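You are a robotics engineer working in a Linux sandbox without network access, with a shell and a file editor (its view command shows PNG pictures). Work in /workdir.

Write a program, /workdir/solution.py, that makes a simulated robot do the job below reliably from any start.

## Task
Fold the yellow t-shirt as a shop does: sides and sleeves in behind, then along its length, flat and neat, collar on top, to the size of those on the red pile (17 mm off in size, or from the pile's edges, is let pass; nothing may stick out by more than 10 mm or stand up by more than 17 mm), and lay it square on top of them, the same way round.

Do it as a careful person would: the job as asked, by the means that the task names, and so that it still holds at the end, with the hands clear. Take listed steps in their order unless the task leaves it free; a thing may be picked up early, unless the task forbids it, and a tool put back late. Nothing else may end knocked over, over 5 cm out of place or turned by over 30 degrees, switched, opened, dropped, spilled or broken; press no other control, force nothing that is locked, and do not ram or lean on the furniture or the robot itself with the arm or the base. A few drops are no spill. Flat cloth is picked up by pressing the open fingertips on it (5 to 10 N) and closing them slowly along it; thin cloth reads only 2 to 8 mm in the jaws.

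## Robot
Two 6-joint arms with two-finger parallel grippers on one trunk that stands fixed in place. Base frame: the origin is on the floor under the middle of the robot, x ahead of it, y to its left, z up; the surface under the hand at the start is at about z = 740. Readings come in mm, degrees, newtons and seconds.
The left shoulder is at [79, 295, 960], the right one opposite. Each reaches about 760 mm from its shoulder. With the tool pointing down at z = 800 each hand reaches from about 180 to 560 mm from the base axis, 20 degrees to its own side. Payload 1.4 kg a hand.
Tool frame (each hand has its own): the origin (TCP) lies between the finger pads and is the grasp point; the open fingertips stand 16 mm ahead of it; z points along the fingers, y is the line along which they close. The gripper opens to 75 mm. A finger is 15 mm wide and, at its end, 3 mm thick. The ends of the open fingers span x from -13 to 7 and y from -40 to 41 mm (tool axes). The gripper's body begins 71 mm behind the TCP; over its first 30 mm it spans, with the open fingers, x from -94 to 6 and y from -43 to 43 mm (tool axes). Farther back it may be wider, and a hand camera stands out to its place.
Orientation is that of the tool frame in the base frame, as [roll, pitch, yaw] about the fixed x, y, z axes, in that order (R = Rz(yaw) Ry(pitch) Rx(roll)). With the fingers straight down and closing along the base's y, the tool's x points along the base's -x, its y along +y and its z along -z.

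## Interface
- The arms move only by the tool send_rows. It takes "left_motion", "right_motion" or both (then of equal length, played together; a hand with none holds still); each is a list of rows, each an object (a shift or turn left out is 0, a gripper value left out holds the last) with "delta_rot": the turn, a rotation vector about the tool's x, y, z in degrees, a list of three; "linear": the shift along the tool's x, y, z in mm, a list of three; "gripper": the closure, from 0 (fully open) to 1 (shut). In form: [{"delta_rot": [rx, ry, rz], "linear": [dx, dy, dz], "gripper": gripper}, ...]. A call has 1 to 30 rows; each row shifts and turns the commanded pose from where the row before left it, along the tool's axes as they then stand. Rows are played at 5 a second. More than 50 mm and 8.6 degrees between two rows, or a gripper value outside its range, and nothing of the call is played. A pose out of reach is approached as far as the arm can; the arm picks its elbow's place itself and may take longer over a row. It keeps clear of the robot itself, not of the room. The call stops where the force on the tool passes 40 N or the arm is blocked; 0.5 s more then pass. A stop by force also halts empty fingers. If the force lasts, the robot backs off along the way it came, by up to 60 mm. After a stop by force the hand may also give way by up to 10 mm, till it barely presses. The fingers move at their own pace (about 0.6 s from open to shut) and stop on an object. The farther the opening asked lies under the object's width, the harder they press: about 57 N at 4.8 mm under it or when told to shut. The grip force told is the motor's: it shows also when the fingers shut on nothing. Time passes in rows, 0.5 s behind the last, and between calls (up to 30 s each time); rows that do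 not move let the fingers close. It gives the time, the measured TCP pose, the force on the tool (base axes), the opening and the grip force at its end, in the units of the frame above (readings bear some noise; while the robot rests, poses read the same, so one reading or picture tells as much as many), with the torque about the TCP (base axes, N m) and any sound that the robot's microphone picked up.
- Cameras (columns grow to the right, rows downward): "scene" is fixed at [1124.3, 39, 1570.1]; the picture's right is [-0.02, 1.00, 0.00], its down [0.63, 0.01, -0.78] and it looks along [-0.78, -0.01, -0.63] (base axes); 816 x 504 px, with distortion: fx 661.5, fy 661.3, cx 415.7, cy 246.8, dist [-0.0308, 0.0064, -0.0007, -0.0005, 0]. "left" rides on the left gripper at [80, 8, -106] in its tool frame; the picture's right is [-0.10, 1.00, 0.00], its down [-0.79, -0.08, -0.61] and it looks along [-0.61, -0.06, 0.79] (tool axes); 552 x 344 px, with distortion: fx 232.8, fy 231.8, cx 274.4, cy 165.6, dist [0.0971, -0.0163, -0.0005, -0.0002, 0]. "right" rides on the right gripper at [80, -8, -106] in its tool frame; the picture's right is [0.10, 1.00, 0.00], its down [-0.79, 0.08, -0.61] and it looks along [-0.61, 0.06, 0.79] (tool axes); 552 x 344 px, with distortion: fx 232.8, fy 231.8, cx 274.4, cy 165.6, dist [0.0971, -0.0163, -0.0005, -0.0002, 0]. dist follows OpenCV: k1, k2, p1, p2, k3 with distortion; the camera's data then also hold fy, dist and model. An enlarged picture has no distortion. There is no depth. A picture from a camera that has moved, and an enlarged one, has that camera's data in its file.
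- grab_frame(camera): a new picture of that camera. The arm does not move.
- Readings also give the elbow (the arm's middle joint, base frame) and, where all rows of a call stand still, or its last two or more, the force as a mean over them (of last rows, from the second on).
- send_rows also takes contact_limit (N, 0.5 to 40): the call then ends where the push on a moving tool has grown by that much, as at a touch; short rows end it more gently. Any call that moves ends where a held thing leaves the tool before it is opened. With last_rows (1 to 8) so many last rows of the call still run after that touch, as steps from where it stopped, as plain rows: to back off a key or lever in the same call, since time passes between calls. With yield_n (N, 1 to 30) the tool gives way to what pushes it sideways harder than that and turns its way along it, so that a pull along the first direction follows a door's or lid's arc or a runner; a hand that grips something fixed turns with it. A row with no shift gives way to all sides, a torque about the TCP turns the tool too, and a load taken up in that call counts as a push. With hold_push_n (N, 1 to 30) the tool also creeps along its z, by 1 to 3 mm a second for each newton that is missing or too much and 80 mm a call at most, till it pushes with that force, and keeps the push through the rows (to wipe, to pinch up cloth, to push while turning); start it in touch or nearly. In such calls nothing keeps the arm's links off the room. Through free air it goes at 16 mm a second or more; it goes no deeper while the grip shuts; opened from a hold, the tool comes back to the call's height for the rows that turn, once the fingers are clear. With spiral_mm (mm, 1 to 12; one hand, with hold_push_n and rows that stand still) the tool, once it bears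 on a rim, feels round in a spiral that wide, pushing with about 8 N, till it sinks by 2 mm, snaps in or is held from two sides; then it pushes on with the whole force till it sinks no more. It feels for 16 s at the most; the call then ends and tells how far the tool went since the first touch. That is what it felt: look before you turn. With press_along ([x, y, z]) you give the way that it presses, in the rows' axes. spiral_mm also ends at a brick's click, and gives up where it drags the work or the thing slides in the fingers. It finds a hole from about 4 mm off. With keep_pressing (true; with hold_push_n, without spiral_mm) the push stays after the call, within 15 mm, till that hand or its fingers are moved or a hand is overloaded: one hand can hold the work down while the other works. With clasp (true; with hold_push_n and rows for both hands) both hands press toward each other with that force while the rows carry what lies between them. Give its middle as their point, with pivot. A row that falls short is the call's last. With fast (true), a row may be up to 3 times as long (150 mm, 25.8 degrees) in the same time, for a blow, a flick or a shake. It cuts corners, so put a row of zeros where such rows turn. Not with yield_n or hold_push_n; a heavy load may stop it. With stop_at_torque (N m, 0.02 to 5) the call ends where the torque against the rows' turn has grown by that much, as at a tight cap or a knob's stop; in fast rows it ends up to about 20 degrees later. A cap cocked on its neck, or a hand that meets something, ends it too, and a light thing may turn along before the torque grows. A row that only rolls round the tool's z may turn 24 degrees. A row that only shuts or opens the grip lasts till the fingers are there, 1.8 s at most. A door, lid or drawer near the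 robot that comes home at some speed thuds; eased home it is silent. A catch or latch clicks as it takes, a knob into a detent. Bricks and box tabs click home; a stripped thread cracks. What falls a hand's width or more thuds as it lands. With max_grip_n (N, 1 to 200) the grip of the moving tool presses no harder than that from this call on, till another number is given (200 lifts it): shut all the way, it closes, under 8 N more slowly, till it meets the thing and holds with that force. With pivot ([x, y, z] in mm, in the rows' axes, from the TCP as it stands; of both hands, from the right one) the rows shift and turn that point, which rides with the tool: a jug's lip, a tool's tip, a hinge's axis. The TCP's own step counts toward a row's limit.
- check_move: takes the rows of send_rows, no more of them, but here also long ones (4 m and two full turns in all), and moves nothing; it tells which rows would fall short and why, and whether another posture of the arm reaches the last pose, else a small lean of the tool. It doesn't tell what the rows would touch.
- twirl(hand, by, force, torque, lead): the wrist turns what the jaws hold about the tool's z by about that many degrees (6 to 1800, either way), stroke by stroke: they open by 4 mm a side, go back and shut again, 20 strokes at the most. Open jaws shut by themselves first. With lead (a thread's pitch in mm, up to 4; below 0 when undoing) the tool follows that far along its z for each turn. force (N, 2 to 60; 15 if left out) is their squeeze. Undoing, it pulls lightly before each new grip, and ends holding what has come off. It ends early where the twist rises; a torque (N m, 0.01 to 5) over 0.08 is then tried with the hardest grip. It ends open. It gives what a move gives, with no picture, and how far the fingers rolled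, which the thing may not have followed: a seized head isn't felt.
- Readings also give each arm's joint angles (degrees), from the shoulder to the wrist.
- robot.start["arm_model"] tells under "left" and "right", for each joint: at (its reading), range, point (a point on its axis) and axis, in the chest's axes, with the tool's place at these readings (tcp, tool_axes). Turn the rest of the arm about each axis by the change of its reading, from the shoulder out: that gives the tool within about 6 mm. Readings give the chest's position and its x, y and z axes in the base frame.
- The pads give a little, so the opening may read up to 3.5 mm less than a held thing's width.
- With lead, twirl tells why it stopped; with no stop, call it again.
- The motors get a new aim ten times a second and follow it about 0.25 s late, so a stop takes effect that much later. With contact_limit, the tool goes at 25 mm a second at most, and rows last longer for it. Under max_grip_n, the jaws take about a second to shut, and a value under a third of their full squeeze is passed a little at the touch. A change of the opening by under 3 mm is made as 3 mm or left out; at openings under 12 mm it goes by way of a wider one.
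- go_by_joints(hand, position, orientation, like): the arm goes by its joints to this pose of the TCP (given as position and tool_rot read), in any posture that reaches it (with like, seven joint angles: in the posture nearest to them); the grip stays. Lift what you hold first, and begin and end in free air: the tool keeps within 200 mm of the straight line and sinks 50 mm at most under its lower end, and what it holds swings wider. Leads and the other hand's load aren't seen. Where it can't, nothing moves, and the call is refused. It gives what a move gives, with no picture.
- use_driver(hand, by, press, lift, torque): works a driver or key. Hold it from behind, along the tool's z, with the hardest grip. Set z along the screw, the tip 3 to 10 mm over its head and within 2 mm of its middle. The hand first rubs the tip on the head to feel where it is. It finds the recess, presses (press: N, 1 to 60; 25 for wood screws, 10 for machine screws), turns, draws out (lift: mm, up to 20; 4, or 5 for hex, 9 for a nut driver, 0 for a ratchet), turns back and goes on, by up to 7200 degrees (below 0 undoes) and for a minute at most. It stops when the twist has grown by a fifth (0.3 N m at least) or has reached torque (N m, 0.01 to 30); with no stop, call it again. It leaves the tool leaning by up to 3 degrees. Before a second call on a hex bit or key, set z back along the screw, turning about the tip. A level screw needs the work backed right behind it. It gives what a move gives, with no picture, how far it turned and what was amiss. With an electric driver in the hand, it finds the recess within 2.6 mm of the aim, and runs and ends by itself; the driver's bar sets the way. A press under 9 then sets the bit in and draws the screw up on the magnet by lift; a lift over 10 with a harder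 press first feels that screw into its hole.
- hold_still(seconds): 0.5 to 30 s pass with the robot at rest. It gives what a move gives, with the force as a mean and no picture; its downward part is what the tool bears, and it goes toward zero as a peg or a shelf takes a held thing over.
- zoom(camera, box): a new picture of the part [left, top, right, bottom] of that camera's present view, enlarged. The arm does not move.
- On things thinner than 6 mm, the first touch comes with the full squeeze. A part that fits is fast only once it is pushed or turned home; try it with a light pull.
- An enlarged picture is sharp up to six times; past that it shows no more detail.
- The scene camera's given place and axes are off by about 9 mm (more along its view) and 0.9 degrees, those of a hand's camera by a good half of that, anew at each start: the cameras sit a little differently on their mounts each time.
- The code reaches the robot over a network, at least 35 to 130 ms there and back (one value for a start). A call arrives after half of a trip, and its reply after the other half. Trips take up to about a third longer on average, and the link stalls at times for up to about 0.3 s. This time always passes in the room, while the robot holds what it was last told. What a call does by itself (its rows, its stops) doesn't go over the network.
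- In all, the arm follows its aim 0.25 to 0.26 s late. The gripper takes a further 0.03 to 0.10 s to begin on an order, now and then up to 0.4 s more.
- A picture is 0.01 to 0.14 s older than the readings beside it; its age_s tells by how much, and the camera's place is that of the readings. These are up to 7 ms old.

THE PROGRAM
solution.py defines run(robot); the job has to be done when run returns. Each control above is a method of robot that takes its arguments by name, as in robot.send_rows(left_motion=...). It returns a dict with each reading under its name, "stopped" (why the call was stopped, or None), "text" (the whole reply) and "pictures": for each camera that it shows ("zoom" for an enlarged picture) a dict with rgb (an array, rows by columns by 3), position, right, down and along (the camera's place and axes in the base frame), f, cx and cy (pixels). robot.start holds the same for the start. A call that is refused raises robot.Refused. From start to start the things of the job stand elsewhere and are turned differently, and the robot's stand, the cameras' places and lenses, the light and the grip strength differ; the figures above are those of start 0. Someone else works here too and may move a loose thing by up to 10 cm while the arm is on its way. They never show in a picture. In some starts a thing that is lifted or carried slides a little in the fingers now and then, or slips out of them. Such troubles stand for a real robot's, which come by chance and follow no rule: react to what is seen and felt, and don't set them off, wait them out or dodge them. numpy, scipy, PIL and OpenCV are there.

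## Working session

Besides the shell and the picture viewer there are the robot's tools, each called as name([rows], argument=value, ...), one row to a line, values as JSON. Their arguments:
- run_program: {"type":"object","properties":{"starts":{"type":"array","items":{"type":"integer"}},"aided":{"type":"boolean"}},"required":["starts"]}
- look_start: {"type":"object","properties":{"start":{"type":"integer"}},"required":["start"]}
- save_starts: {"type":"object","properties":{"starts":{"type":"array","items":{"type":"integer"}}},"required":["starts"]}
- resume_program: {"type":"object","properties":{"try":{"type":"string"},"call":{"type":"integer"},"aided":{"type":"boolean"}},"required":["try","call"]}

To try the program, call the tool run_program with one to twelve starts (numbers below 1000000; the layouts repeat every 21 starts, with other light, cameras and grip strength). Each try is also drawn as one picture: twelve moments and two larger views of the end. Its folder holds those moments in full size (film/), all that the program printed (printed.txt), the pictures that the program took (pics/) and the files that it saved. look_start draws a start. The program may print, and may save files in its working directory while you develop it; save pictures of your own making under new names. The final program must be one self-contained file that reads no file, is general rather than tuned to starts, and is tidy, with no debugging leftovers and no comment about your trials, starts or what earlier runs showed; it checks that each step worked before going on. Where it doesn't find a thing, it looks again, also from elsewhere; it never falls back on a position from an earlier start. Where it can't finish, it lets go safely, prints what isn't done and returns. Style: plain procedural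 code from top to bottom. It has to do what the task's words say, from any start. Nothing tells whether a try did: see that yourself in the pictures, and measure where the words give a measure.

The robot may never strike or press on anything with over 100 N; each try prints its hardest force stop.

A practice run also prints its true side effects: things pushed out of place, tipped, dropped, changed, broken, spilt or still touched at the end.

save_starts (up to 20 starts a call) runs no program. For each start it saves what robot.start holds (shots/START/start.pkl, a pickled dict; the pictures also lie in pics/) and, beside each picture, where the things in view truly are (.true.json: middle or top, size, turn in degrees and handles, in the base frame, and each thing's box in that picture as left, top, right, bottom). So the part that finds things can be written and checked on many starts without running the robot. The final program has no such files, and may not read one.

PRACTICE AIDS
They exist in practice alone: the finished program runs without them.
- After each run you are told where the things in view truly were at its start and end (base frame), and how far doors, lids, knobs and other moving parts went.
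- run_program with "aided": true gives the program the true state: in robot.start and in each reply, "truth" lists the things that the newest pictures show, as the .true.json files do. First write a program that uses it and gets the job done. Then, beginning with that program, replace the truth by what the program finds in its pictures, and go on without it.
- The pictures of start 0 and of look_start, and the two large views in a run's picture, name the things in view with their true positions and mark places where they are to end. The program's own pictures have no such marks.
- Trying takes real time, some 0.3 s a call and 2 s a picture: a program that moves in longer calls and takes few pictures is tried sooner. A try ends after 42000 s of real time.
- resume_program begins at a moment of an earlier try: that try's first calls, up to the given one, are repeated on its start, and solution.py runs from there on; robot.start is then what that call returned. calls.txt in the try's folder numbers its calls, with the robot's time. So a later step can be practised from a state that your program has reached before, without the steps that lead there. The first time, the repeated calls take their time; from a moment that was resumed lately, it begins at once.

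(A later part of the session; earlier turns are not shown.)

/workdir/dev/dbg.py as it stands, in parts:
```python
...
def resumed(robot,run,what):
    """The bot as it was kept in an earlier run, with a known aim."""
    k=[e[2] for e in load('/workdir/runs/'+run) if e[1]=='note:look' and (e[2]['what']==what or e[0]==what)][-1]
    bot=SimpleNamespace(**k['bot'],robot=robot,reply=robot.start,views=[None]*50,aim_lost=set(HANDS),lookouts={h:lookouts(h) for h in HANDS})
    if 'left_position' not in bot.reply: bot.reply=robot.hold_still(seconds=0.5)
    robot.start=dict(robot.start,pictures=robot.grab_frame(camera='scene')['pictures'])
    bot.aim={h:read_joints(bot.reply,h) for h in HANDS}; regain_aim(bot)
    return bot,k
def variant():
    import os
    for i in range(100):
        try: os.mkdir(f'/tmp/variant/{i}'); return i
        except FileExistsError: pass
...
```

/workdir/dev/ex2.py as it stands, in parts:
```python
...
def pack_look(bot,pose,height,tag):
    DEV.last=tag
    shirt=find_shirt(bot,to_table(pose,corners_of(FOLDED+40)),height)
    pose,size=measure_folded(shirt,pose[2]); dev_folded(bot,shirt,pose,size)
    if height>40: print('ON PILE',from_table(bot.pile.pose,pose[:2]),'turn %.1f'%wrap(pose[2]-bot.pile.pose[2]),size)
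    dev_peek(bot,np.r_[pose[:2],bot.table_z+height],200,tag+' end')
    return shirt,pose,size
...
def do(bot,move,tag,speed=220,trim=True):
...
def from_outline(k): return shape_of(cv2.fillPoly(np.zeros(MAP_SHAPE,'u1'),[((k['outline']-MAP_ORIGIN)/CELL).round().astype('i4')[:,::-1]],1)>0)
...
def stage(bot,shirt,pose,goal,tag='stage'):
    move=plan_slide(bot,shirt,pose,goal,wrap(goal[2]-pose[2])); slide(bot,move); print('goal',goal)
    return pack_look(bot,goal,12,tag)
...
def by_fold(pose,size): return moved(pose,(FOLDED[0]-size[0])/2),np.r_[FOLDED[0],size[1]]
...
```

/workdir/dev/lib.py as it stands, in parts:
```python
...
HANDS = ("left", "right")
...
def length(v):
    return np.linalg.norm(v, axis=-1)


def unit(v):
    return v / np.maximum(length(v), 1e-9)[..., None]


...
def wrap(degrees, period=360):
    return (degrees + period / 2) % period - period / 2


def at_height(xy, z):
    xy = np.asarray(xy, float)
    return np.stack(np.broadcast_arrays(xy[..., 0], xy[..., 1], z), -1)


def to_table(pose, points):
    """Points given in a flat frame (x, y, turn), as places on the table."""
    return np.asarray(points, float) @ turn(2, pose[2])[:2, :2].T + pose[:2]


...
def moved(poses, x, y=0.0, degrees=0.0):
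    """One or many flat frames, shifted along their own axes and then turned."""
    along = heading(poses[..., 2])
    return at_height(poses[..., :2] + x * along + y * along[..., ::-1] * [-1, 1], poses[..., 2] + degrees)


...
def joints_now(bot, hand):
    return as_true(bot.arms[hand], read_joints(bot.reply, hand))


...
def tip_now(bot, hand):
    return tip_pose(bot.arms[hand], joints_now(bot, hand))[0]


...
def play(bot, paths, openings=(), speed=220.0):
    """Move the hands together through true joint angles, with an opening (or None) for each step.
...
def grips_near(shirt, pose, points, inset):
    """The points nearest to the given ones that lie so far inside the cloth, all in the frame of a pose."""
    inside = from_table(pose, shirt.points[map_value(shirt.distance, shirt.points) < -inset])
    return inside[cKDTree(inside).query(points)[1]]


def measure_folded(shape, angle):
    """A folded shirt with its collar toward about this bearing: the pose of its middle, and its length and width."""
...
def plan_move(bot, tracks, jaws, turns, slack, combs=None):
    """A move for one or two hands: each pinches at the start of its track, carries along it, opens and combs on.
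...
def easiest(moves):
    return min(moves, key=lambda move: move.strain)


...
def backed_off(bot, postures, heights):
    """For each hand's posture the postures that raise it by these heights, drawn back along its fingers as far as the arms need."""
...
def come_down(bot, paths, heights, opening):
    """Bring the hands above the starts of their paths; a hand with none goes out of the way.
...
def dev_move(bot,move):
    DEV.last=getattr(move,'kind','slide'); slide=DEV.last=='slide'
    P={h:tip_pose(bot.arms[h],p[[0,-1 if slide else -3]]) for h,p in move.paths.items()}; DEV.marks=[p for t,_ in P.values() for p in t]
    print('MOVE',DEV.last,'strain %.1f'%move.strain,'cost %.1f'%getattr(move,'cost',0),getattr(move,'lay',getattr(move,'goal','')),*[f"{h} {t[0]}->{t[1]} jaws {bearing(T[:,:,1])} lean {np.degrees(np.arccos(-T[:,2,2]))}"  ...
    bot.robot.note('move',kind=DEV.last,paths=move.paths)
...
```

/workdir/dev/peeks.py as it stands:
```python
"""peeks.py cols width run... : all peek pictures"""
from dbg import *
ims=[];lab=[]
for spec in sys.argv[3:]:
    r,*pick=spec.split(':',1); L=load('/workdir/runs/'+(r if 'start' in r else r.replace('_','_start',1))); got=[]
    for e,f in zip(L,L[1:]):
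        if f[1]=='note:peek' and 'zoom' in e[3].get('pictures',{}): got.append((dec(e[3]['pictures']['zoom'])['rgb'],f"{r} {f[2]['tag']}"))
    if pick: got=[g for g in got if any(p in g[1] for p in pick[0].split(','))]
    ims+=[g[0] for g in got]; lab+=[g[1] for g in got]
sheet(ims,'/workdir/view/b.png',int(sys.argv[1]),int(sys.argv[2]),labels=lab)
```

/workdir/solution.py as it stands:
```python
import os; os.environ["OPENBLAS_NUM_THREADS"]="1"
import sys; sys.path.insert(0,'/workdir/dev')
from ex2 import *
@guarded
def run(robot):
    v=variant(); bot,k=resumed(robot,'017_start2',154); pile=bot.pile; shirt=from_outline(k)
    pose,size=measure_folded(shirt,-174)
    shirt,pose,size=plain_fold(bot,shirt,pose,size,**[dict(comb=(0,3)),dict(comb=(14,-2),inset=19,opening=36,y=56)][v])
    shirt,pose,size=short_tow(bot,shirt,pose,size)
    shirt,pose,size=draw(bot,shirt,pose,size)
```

View /workdir/view/b.png

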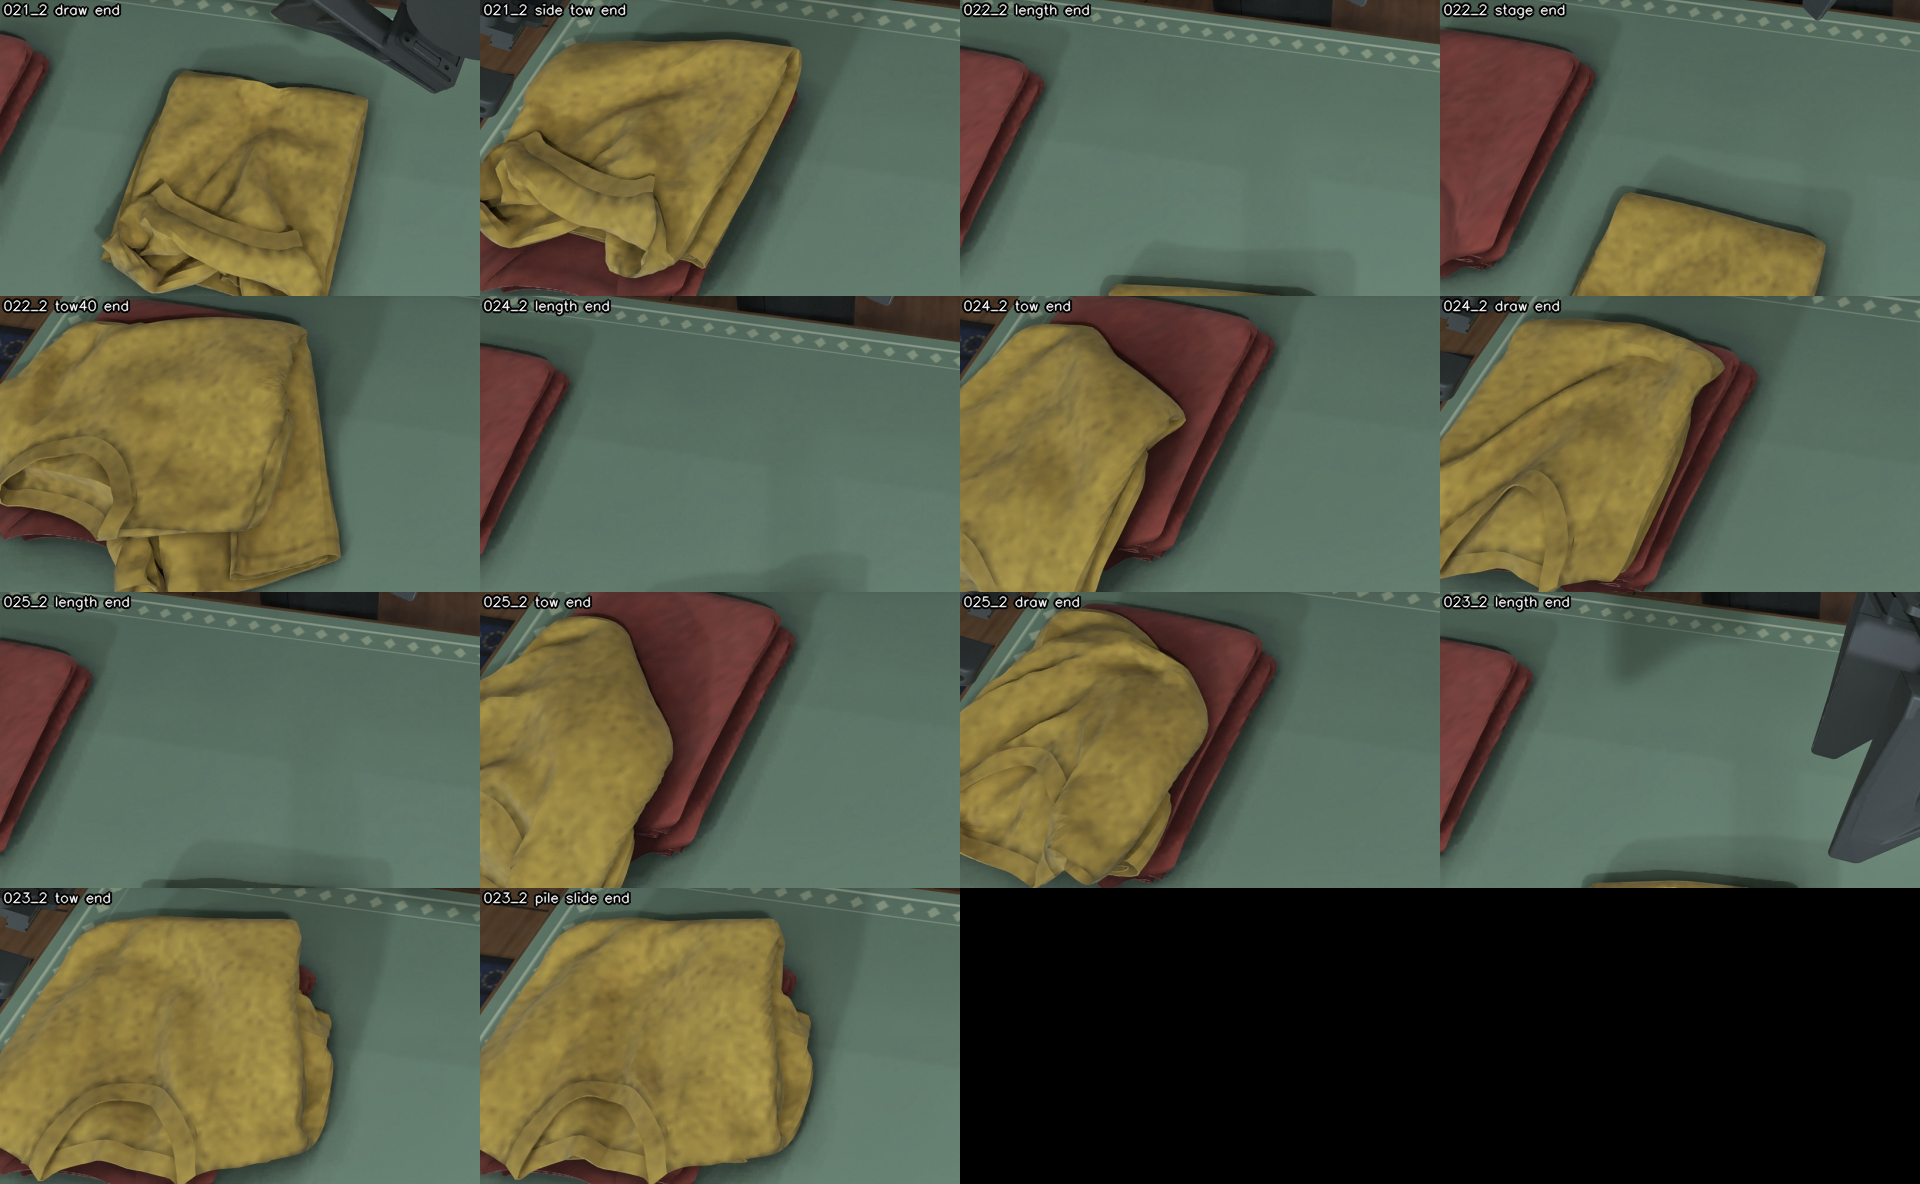

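```bash
cd /workdir/dev; cp -r parts parts_old4; cat > x7.py <<'EOF'
import os; os.environ["OPENBLAS_NUM_THREADS"]="1"
import sys; sys.path.insert(0,'/workdir/dev')
from ex2 import *
def staging(bot,gx,gap=45):
    way=unit(np.array([gx+12,-70.])); return moved(bot.pile.pose,*(-way*(186+gap)/abs(way[1]))),way
def straight_tow(bot,shirt,pose,size,gx,lift=80,inset=9,opening=50,over=0,tag='tow'):
    pose,size=by_fold(pose,size); way=staging(bot,gx)[1]
    grip=grips_near(shirt,pose,np.array([[gx,-size[1]/2]]),inset)[0]; print('grip',grip)
    start=to_table(pose,grip); end=to_table(bot.pile.pose,grip+over*way); total=length(end-start)
    lifts=lift*np.array([0.95,0.7,0.4,0]); x=lifts**2/(lifts+130)
    to_go=np.r_[total,total,np.linspace(total-15,x[0]+20,int(total/40)),x]
    heights=np.interp(to_go,[x[0]+20,total-110,total-55,total-15],[bot.pile.top+lift,bot.pile.top+0.85*lift,bot.pile.top+0.5*lift,bot.pile.top+12])
    heights[:2],heights[-4:]=bot.table_z+np.array([0,25]),bot.pile.top+14+lifts*(lift-14)/lift
    track=at_height(end+np.outer(to_go/total,start-end),heights)
    m=easiest(plan_move(bot,{h:track},{h:pose[2]+90},wrap(bot.pile.pose[2]-pose[2])*(1-to_go/total),(12,8)) for h in HANDS)
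    m.kind,m.follows,m.opening=tag,np.eye(2),opening; n=len(track); m.cuts=[0,3,n-7,n-5,n-1]
    do(bot,m,tag,220); return pack_look(bot,bot.pile.pose,54,tag)
def sweep(bot,shirt,pose,size,level,h=15,x0=0,x1=130,opening=60,tag='sweep'):
    pose,size=by_fold(pose,size); xs=np.r_[x0,np.linspace(x0+10,x1,5)]
    track=at_height(to_table(pose,np.c_[xs,0*xs]),level+h)
    m=easiest(plan_move(bot,{k:track},{k:pose[2]+90},0*xs,(10,8)) for k in HANDS); m.kind=tag; dev_move(bot,m)
    ways=come_down(bot,m.paths,(40,12),opening)
    play(bot,{k:ways[k]+list(m.paths[k][1:-2]) for k in ways},speed=130); k,=ways; print('  end',tip_now(bot,k)-track[-1])
    play(bot,backed_off(bot,{k:joints_now(bot,k)},(1,30,110)),speed=np.array([200,200,400]))
    return pack_look(bot,pose,12 if level<760 else 54,tag)
@guarded
def run(robot):
    v=variant(); bot,k=resumed(robot,'017_start2',166); shirt=from_outline(k)
    pose,size=measure_folded(shirt,6)
    gx=[-50,-25,-60][v]
    goal=staging(bot,gx)[0]
    shirt,pose,size=stage(bot,shirt,by_fold(pose,size)[0],goal)
    if v==1: shirt,pose,size=sweep(bot,shirt,pose,size,bot.table_z)
    shirt,pose,size=straight_tow(bot,shirt,pose,size,gx,**[{},{},dict(lift=65,inset=6,opening=56)][v])
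EOF
cp x7.py ../solution.py; rm -rf /tmp/variant; mkdir /tmp/variant; cat mock.py | head -60
```

```text
"""Kinematic mock: the cloth does what is meant."""
import sys,io,contextlib,os; os.environ['OPENBLAS_NUM_THREADS']='1'
import lib
from lib import *
from t_feas import fake,blob,lay as LAY
S=pickle.load(open('/workdir/dev/setA.pkl','rb'))
diag=shape_of(np.unpackbits(S[45]['patch']).reshape(MAP_SHAPE)>0).outline
a,b=diag[diag[:,1].argmax()],diag[diag[:,1].argmin()]
DIAG=from_table(np.r_[(a+b)/2,bearing(a-b)+90],diag)   # cuff at +y
class Robot:
    Refused=RuntimeError; truth=[]; n=0
    def __init__(s):
        s.pose={h:tip_pose(AS_TOLD[h],PARKED) for h in HANDS}; s.pose={h:(t+T@TIP_TO_TCP,T) for h,(t,T) in s.pose.items()}; s.w=dict.fromkeys(HANDS,75.); s.gap=1e3; s.low=1e3; s.rows=0
    def note(s,*a,**k): pass
    def reply(s):
        d=dict(stopped=None,text='')
        for h,(p,T) in s.pose.items(): d[h+'_position']=p; d[h+'_tool_rot']=Rotation.from_matrix(T).as_euler('xyz',degrees=True); d[h+'_gripper_width']=s.w[h]
        return d
    def send_rows(s,fast=False,**k):
        for i in range(len(next(iter(k.values())))):
            for key,rows in k.items():
                h=key[:-7]; p,T=s.pose[h]; r=rows[i]; s.pose[h]=p+T@r['linear'],T@twist(r['delta_rot'])
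                assert length(np.array(r['linear']))<=(150 if fast else 50) and length(np.array(r['delta_rot']))<=(25.8 if fast else 8.6)
                if 'gripper' in r: s.w[h]=max(3,75*(1-r['gripper']))
            B=[arm_balls(AS_TOLD[h],read_joints(s.reply(),h)) for h in HANDS]; g=room_between(*B); l=min(room_around(x,740) for x in B); s.rows+=1
            who='<'.join(f.name for f in traceback.extract_stack()[-4:-2][::-1])+f'[{i}]'
            if l<-12 and 'let_go' in who: print('LOW',l,i,[(read_joints(s.reply(),h),tip_pose(AS_TOLD[h],read_joints(s.reply(),h))[0]) for h in HANDS])
            if g<s.gap: s.gap,s.gw=g,who
            if l<s.low and 'pinch' not in who: s.low,s.lw=l,who+('P' if min(room_around(x,0) for x in B)<=l else 'T')
        return s.reply()
def one(start,face):
    bot=fake(start); bot.robot=R=Robot(); bot.reply=R.reply(); bot.aim={h:PARKED.copy() for h in HANDS}; bot.aim_lost=set(); lib.DEV.peeks=False
    lib.V.far=108; lib.onto_line=lambda bot,marks,*a:{h:np.zeros(3) for h in marks}
    W=SimpleNamespace(poly=np.array(LAY[start]['yellow'][:2])+110*heading(np.arange(0,360,40.)),face=face,pose=None,log=[])
    LO={h:lookouts(h) for h in HANDS}; rng=np.random.default_rng(start)
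    def find_shirt(bot,near=None,height=3):
        travel(bot,{h:LO[h][rng.integers(2000)] for h in HANDS},75); return blob(W.poly)
    lib.find_shirt=find_shirt; lib.survey=lambda b:0; lib.find_pile=lambda b,n=None:0; lib.shows_front=lambda b,s,p:W.face
    def log(kind,move):
        W.log.append(f"{kind}{'' if W.pose is None else '@%.0f'%wrap(W.pose[2])}:{move.strain:.0f}"+(f'!gap{R.gap:.0f}:{R.gw}' if R.gap<19 else '')+(f'!low{R.low:.0f}:{R.lw}' if R.low<-3 else '')); R.gap=R.low=1e3
    def carry(bot,move):
        CARRY(bot,move); tips=[tip_pose(bot.arms[h],p[[0,-3]])[0][:,:2] for h,p in move.paths.items()]; k=move.kind
        if k=='line': W.poly=to_table(move.lay,[[15,0],[-200,70],[-480,0],[-200,-70]]); W.pose=None
        if k in('ends','shoulders'): side=np.sign(from_table(move.lay,tips[0][1])[1])
        if k=='ends': W.poly=to_table(move.lay,DIAG*[1,side])
        if k=='shoulders': W.pose=moved(move.lay,50+rng.normal()*5,rng.normal()*5,rng.normal()*2); W.own=SHIRT_CORNERS.copy(); W.face=W.face==(side>0)
        if k=='side': sd=np.sign(from_table(W.pose,tips[0][0])[1]); W.own=np.vstack([between(a,b,30) for a,b in zip(W.own,np.roll(W.own,-1,0))])[::3 if len(W.own)<50 else 30]; W.own=W.own[sd*W.own[:,1]<94]; i=np.argmax(length(W.own-np.roll(W.own,1,0))); W.own=np.insert(W.own,i,[[-20,94],[-430,94]] if sd>0 else [[-430,-94],[-20,-94]],0)
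        if k=='length': W.pose=pack_after(moved(W.pose,-215)); W.own=corners_of(FOLDED)
        if k=='tow': k+='(%.0f,%.0f)e%.0f'%(*move.dev['grip'],move.dev['err']); W.pose=moved(bot.pile.pose,8,-9,4)
        if k=='nudge': W.pose=bot.pile.pose
        if W.pose is not None: W.poly=to_table(W.pose,W.own)
        log(k,move); return True
    def sl(bot,move):
        SLIDE(bot,move); W.pose=np.r_[move.goal[:2]+(W.pose[:2]-W.cur[:2])@turn(2,move.goal[2]-W.cur[2])[:2,:2].T,move.goal[2]+W.pose[2]-W.cur[2]]; W.poly=to_table(W.pose,W.own); log('SLIDE',move)
    def mw(bot,shirt,pose,*a): W.cur=pose; return MW(bot,shirt,pose,*a)
    lib.carry_out=carry; lib.slide=sl; lib.make_way=mw
    def spoilt(bot,r): raise GiveUp('spoilt '+str(r))
    lib.dev_spoilt=spoilt; t=time.process_time()
    try: lib.do_job(bot)
    except GiveUp as e: W.log.append('FAIL '+str(e))
```

resume_program(try="017_start2", call=166, aided=true)

```text
start 2: the program ran to its end; ended at 262 s after 37 calls; force stops 0; side effects: none; picture: runs/026_start2/film.png
truly, at the start (base frame, mm): yellow t-shirt middle [394.0, 143.0, 772.0], its own corners (two of the hem, then the upper outer ends) [[329.0, 145.0, 741.0], [366.0, 137.0, 741.0], [422.0, 50.0, 741.0], [341.0, 220.0, 741.0]], the middle of its top edge [491.0, 130.0, 741.0], 22% lying open; folded red t-shirt middle [426.0, -261.0, 771.0], turned -92.0 degrees; folded red t-shirt middle [425.0, -260.0, 750.0], turned -95.0 degrees
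truly, at the end (base frame, mm): yellow t-shirt middle [426.0, -252.0, 795.0], its own corners (two of the hem, then the upper outer ends) [[501.0, -237.0, 799.0], [477.0, -287.0, 791.0], [489.0, -247.0, 787.0], [451.0, -176.0, 791.0]], the middle of its top edge [543.0, -251.0, 782.0], 28% lying open; folded red t-shirt middle [426.0, -261.0, 771.0], turned -92.0 degrees; folded red t-shirt middle [425.0, -260.0, 750.0], turned -95.0 degrees
```

```bash
cd /workdir/dev; ls ../runs | tail -3; ls /tmp/variant; cut -c1-260 ../runs/026_start2/printed.txt | grep -v '^ *$'; ./py peeks.py 4 480 026_2
```

```text
024_start2
025_start2
026_start2
0
wall start 10:34:53
  #2 go_by_joints t=223.4 real=2/4 L [535.2, 133.0, 1201.8] F[0.2, -0.4, 1.4] w74.9 R [642.2, -112.8, 1121.9] F[-2.1, 0.0, -0.6] w74.9 
  #3 go_by_joints t=224.2 real=2/6 L [535.2, 132.9, 1201.7] F[1.1, -0.5, 1.1] w74.9 R [642.6, -113.2, 1122.0] F[1.9, 0.1, 0.2] w74.9 
MOVE slide strain 0.5 cost 0.0 [555.  -31.2  -1.7] left [616.6  69.2 747.7]->[539.4 -22.2 747.1] jaws [70.3 58.3] lean [32.5 27.5] 
  #4 send_rows t=227.3 real=8/14 L [609.6, 64.5, 891.9] F[-10.0, 3.5, -1.4] w74.9 R [207.2, -510.1, 1085.4] F[2.4, -1.4, 3.5] w74.9 
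  #5 send_rows t=229.8 real=46/60 L [539.9, -28.5, 770.8] F[7.9, -3.3, 2.2] w74.9 R [206.2, -510.2, 1084.8] F[0.1, 0.2, 1.4] w74.9 
   slid left [5.9 0.1 2.8] w74.9 
  #6 send_rows t=231.0 real=23/83 L [544.1, -26.3, 881.9] F[6.9, -4.7, 0.1] w74.9 R [206.2, -510.2, 1084.8] F[1.6, -0.8, 1.6] w74.9 
goal [555.  -31.2 358.3]
  #7 send_rows t=234.4 real=10/94 L [574.8, 239.6, 1066.5] F[-8.5, -3.2, -3.4] w74.9 R [473.5, -119.6, 1185.6] F[-4.8, -2.9, -5.0] w74.9 
  #11 send_rows t=238.9 real=9/107 L [504.7, 78.5, 1151.4] F[4.0, -1.3, 2.8] w74.9 R [505.6, -76.8, 1155.3] F[3.9, 1.5, 3.5] w74.9 
LOOK #13 after stage t=2min area 34916 views 5 {'centre': [559.0, -21.0, 755.0], 'top_z': 795.0} 
FOLDED [559.  -24.6 362.4] [206.3 178.5] out 4.0 in -23.9 ('neck', array([39.2,  3. ]))
grip [-49.2 -79.8]
MOVE tow strain 0.4 cost 0.0  right [ 522.  -106.   741.1]->[ 371.3 -336.6  796. ] jaws [92.4 82.9] lean [10. 15.] 
  #15 send_rows t=242.9 real=7/119 L [204.2, 507.4, 1086.3] F[0.2, -0.1, 0.6] w50.0 R [521.2, -96.6, 883.1] F[-9.5, -3.7, -1.8] w50.0 
  #16 send_rows t=245.7 real=43/162 L [204.4, 507.1, 1086.2] F[0.6, 0.7, 0.6] w50.0 R [520.4, -88.6, 763.6] F[-2.9, 0.5, 8.3] w7.9 
   got right [0.1 8.7 2.7] w7.9 
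  #17 send_rows t=247.3 real=33/194 L [204.5, 507.1, 1086.1] F[0.5, 0.4, 1.0] w50.0 R [487.1, -137.2, 840.1] F[7.5, 2.8, -1.7] w4.0 
   at 3 [ 488.5 -143.5  819.9] [-2.1  2.  -3.3] twist 1.9 w 4.0 [([526.0, -92.0, 772.0], 1.2), ([426.0, -261.0, 771.0], -92.0), ([425.0, -260.0, 750.0], -95.0)]
  #19 send_rows t=248.3 real=26/225 L [204.4, 507.1, 1086.1] F[0.7, 1.1, 0.6] w50.0 R [442.6, -209.8, 871.8] F[4.1, 1.6, -0.7] w4.0 
   at 5 [ 443.  -213.8  852. ] [-1.2  2.8 -1.3] twist -2.3 w 4.0 [([485.0, -168.0, 789.0], -9.5), ([426.0, -261.0, 771.0], -92.0), ([425.0, -260.0, 750.0], -95.0)]
  #21 send_rows t=249.4 real=25/253 L [204.4, 507.1, 1086.1] F[0.1, 1.1, 0.8] w50.0 R [396.0, -281.9, 880.3] F[4.7, 0.9, -1.1] w4.0 
   at 7 [ 396.  -283.8  860.6] [-1.7  3.9 -1.4] twist -2.2 w 4.0 [([441.0, -222.0, 812.0], -2.1), ([426.0, -261.0, 771.0], -92.0), ([425.0, -260.0, 750.0], -95.0)]
  #23 send_rows t=250.9 real=55/312 L [204.5, 507.0, 1086.1] F[0.4, 0.2, 1.6] w50.0 R [372.6, -324.2, 818.1] F[3.4, 0.8, 0.3] w4.0 
   at 11 [ 373.3 -324.3  798.5] [1.9 3.7 2.6] twist -9.0 w 4.0 [([426.0, -253.0, 795.0], 1.0), ([426.0, -261.0, 771.0], -92.0), ([425.0, -260.0, 750.0], -95.0)]
  #26 send_rows t=253.3 real=55/376 L [204.3, 507.1, 1086.1] F[0.1, 1.2, 0.3] w50.0 R [372.7, -325.7, 955.6] F[-0.9, 0.0, -2.2] w32.0 
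  #27 send_rows t=255.8 real=7/383 L [246.4, 86.7, 1119.6] F[-1.2, 0.9, -1.0] w74.9 R [433.2, -153.0, 1190.3] F[-1.9, -0.7, -3.7] w74.9 
  #31 send_rows t=259.6 real=10/399 L [246.4, 86.9, 1119.5] F[-0.1, -0.1, 0.4] w74.9 R [480.0, -267.3, 1211.2] F[-3.7, -1.4, -5.0] w74.9 
  #34 send_rows t=261.8 real=4/406 L [246.5, 86.6, 1119.2] F[-0.3, 1.0, -0.2] w74.9 R [340.5, -169.2, 1188.8] F[1.0, 0.8, 3.9] w74.9 
LOOK #36 after tow t=7min area 39816 views 7 {'centre': [426.0, -252.0, 795.0], 'top_z': 820.0} [[426.0, -261.0, 771.0], [425.0, -260.0, 750.0]]
FOLDED [ 433.4 -256.2  358.6] [221.6 184.3] out 4.3 in -14.3 ('neck', array([109.5,   7.9]))
ON PILE [10.5  2.5] turn 0.3 [221.6 184.3]
cpu 4.595721579 10:41:43
```

View /workdir/view/b.png

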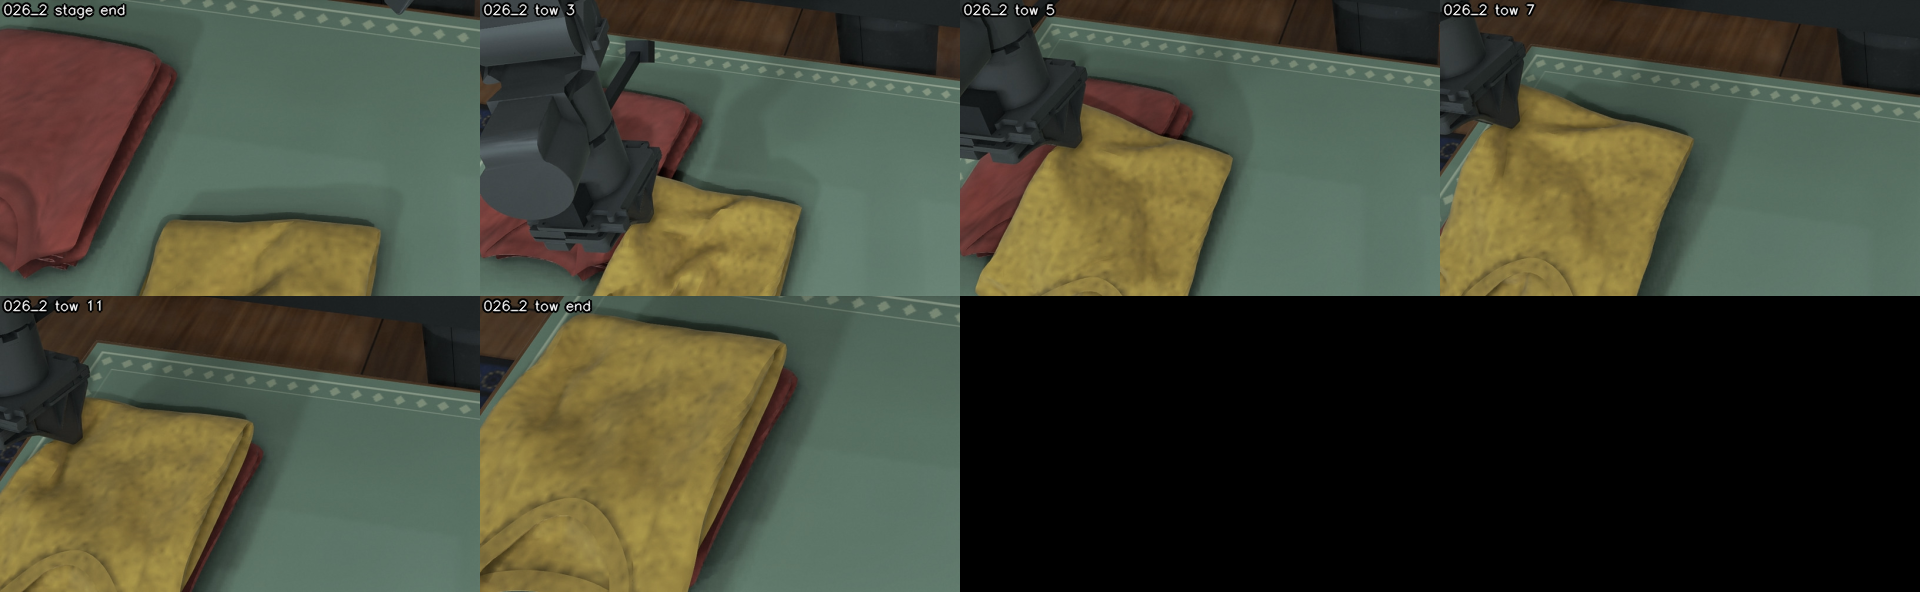

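View /workdir/runs/026_start2/film.png

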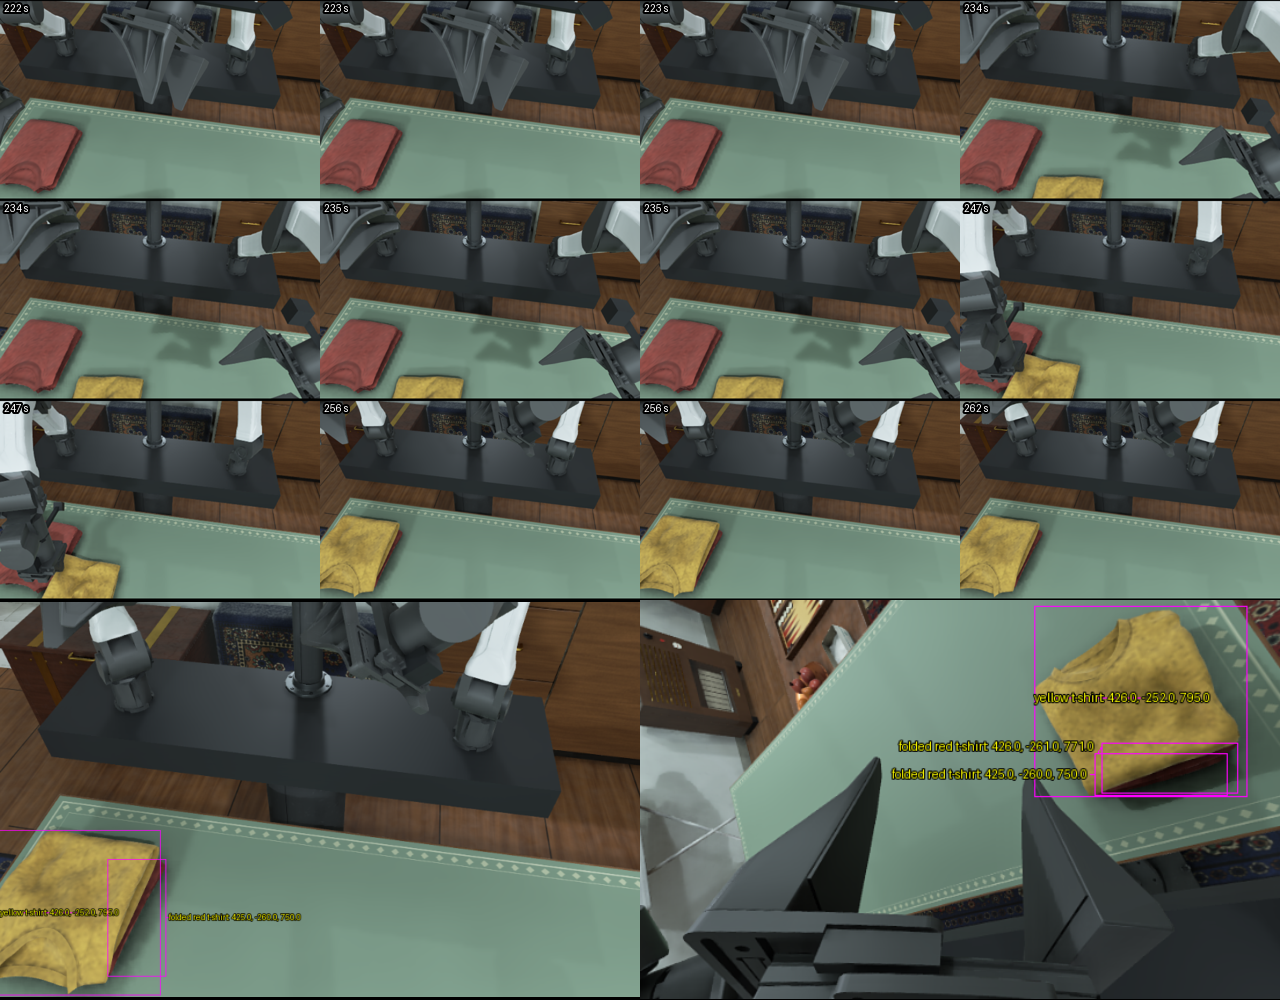

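resume_program(try="017_start2", call=166, aided=true)

```text
start 2: the program ran to its end; ended at 278 s after 48 calls; force stops 0; side effects: none; picture: runs/027_start2/film.png
truly, at the start (base frame, mm): yellow t-shirt middle [394.0, 143.0, 772.0], its own corners (two of the hem, then the upper outer ends) [[329.0, 145.0, 741.0], [366.0, 137.0, 741.0], [422.0, 50.0, 741.0], [341.0, 220.0, 741.0]], the middle of its top edge [491.0, 130.0, 741.0], 22% lying open; folded red t-shirt middle [426.0, -261.0, 771.0], turned -92.0 degrees; folded red t-shirt middle [425.0, -260.0, 750.0], turned -95.0 degrees
truly, at the end (base frame, mm): yellow t-shirt middle [433.0, -256.0, 795.0], its own corners (two of the hem, then the upper outer ends) [[506.0, -246.0, 799.0], [481.0, -296.0, 794.0], [494.0, -253.0, 787.0], [464.0, -179.0, 790.0]], the middle of its top edge [547.0, -263.0, 771.0], 28% lying open; folded red t-shirt middle [426.0, -261.0, 771.0], turned -92.0 degrees; folded red t-shirt middle [425.0, -260.0, 750.0], turned -95.0 degrees
```

```bash
cd /workdir/dev; cut -c1-260 ../runs/027_start2/printed.txt | grep -vE '^ *$|^  #'; cat show2.py | head -40; ./py peeks.py 4 480 027_2
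```

```text
wall start 10:47:00
MOVE slide strain 0.5 cost 0.0 [472.5 -28.7  -1.7] left [616.6  69.2 747.4]->[457.  -19.8 745.4] jaws [70.3 58.3] lean [30.  12.5] 
   slid left [8.5 0.2 3.5] w74.9 
goal [472.5 -28.7 358.3]
LOOK #13 after stage t=4min area 34568 views 5 {'centre': [488.0, -20.0, 755.0], 'top_z': 795.0} 
FOLDED [485.8 -22.8 372.2] [203.3 178. ] out 4.8 in -18.9 ('neck', array([42.5,  1.9]))
MOVE sweep strain 0.2 cost 0.0  left [495.9 -20.6 757.3]->[623.    6.7 754.9] jaws [102.2  99. ] lean [20.  41.2] 
  end [ 1.6 -5.3 13.2]
LOOK #24 after sweep t=8min area 36384 views 5 {'centre': [596.0, 5.0, 755.0], 'top_z': 791.0} 
FOLDED [595.7   4.9 345.5] [208.9 180. ] out 3.0 in -17.1 ('neck', array([49.3, -1.6]))
grip [-27.3 -82.4]
MOVE tow strain 0.2 cost 0.0  right [556.  -70.  742.3]->[ 393.1 -339.9  796. ] jaws [75.5 88.1] lean [20.  24.5] 
   got right [-1.5  7.5  1.7] w7.9 
   at 3 [ 525.8 -110.7  819.4] [ 0.7  0.6 -3.6] twist 3.1 w 7.2 [([557.0, -63.0, 770.0], -13.5), ([426.0, -261.0, 771.0], -92.0), ([425.0, -260.0, 750.0], -95.0)]
   at 6 [ 460.9 -218.9  853.9] [ 1.   0.3 -1.7] twist 6.6 w 7.2 [([489.0, -173.0, 791.0], -17.5), ([426.0, -261.0, 771.0], -92.0), ([425.0, -260.0, 750.0], -95.0)]
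   at 8 [ 418.2 -288.9  858.4] [ 1.8  2.3 -3.6] twist 10.5 w 7.2 [([450.0, -227.0, 811.0], -7.6), ([426.0, -261.0, 771.0], -92.0), ([425.0, -260.0, 750.0], -95.0)]
   at 12 [ 394.2 -330.9  797.7] [2.6 1.4 1.8] twist 12.7 w 7.2 [([433.0, -257.0, 795.0], -3.0), ([426.0, -261.0, 771.0], -92.0), ([425.0, -260.0, 750.0], -95.0)]
LOOK #47 after tow t=13min area 38364 views 7 {'centre': [433.0, -256.0, 795.0], 'top_z': 822.0} [[426.0, -261.0, 771.0], [425.0, -260.0, 750.0]]
FOLDED [ 437.4 -259.8  356.8] [211.4 183.1] out 5.5 in -16.4 ('neck', array([109.6,   3. ]))
ON PILE [14.6 -1. ] turn -1.5 [211.4 183.1]
cpu 7.036060319 10:59:43
"""show2.py run what,what [starts] cols= : close top views of packs"""
from dbg import *
import glob,os
ims=[];lab=[]; opt=dict(a.split('=') for a in sys.argv[3:] if '=' in a); S=[a for a in sys.argv[3:] if '=' not in a]
runs=[f'{sys.argv[1]}_start{s}' for s in S] or sorted((os.path.basename(p) for p in glob.glob(f'/workdir/runs/{sys.argv[1]}_*')),key=lambda r:int(r.split('start')[1]))
size=int(opt.get('size',340)); res=float(opt.get('res',1.1))
for r in runs:
    for name,bot,views,k in looks(r):
        if name not in sys.argv[2].split(','): continue
        o=k['outline']; on=k['height']>40; c=bot.pile.pose[:2] if on else (o.max(0)+o.min(0))/2
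        V=[v for v in views if v.camera!='scene']; z=bot.table_z+k['height']+(6 if k['height']>10 else 0)
        V=sorted(V,key=lambda v:length(camera_pose(bot,v)[0][:2]-c)+1000*(seen_at(bot,v,v.masks[...,1].copy(),at_height(to_table(np.r_[c,0],corners_of([120,120]))[None],z).astype('f4')).min()<128))
        im=top_view(bot,V,c,size,res,z).copy(); P=lambda p:top_px(np.array(p),c,size,res)
        if on: cv2.polylines(im,[P(to_table(bot.pile.pose,corners_of([229,189])))],True,(0,0,255),1,cv2.LINE_AA)
        cv2.polylines(im,[P(o)],True,(255,255,255),1,cv2.LINE_AA)
        for p in k.get('marks',[]): cv2.drawMarker(im,tuple(P(p).tolist()),(0,0,0),cv2.MARKER_CROSS,9)
        y=[t for t in k.get('truth') or [] if 'yellow' in t['name']]
        ims.append(im); lab.append(f"{r.split('start')[1]} #{k['n']} {name} "+(f"h{y[0]['top_z']-(782 if on else 740):.0f}" if y else ''))
sheet(ims,'/workdir/view/a.png',int(opt.get('cols',6)),labels=lab)
```

View /workdir/view/b.png

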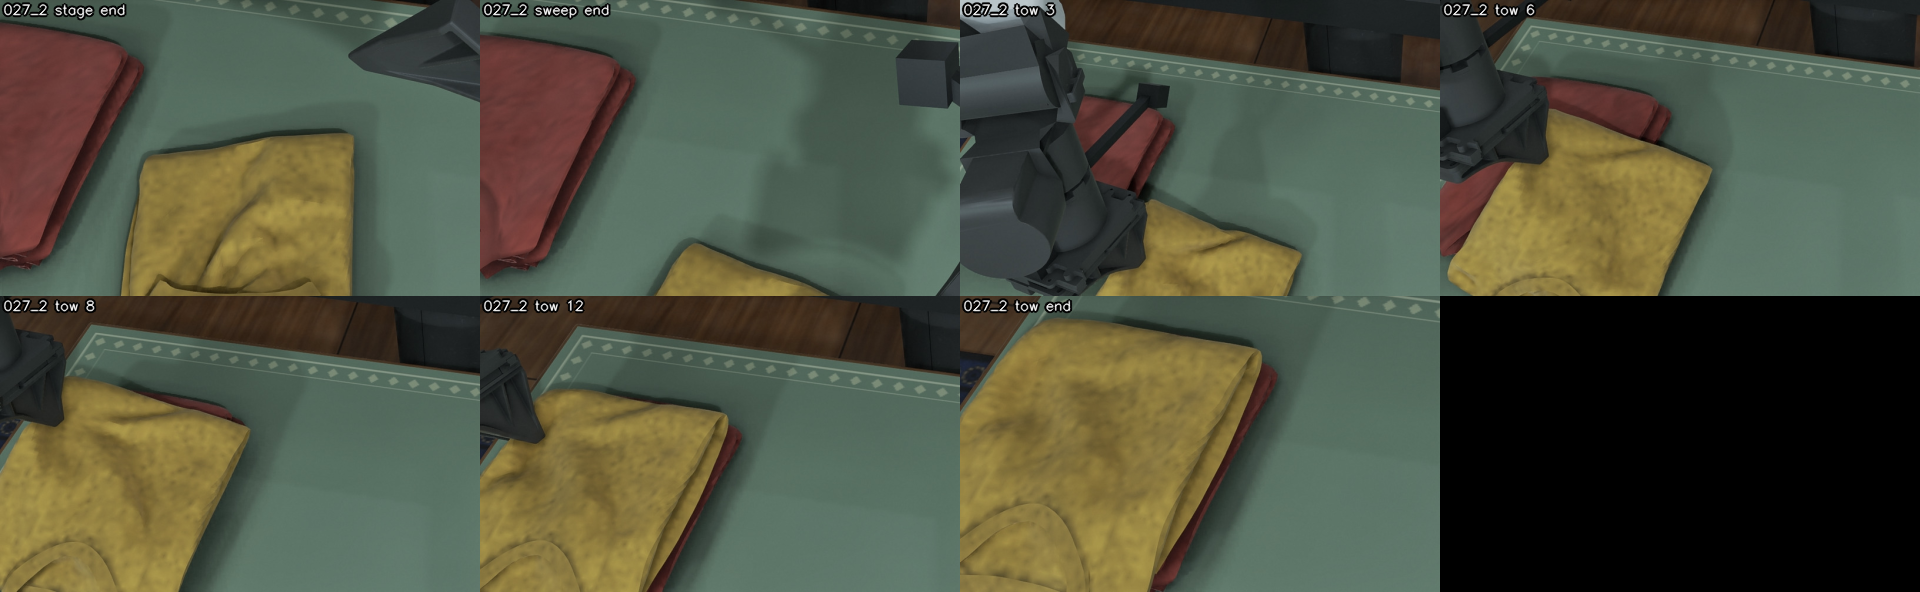

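```bash
cd /workdir/dev; ./py show2.py 026 stage,tow cols=2 res=0.7; cp ../view/a.png ../view/a1.png; ./py show2.py 027 stage,sweep,tow cols=3 res=0.7; python3 -c "
import cv2,numpy as np
a=cv2.imread('/workdir/view/a1.png');b=cv2.imread('/workdir/view/a.png');w=max(a.shape[1],b.shape[1])
cv2.imwrite('/workdir/view/a.png',np.vstack([np.pad(x,((0,0),(0,w-x.shape[1]),(0,0))) for x in (a,b)]))"
```

```text
(no output)
```

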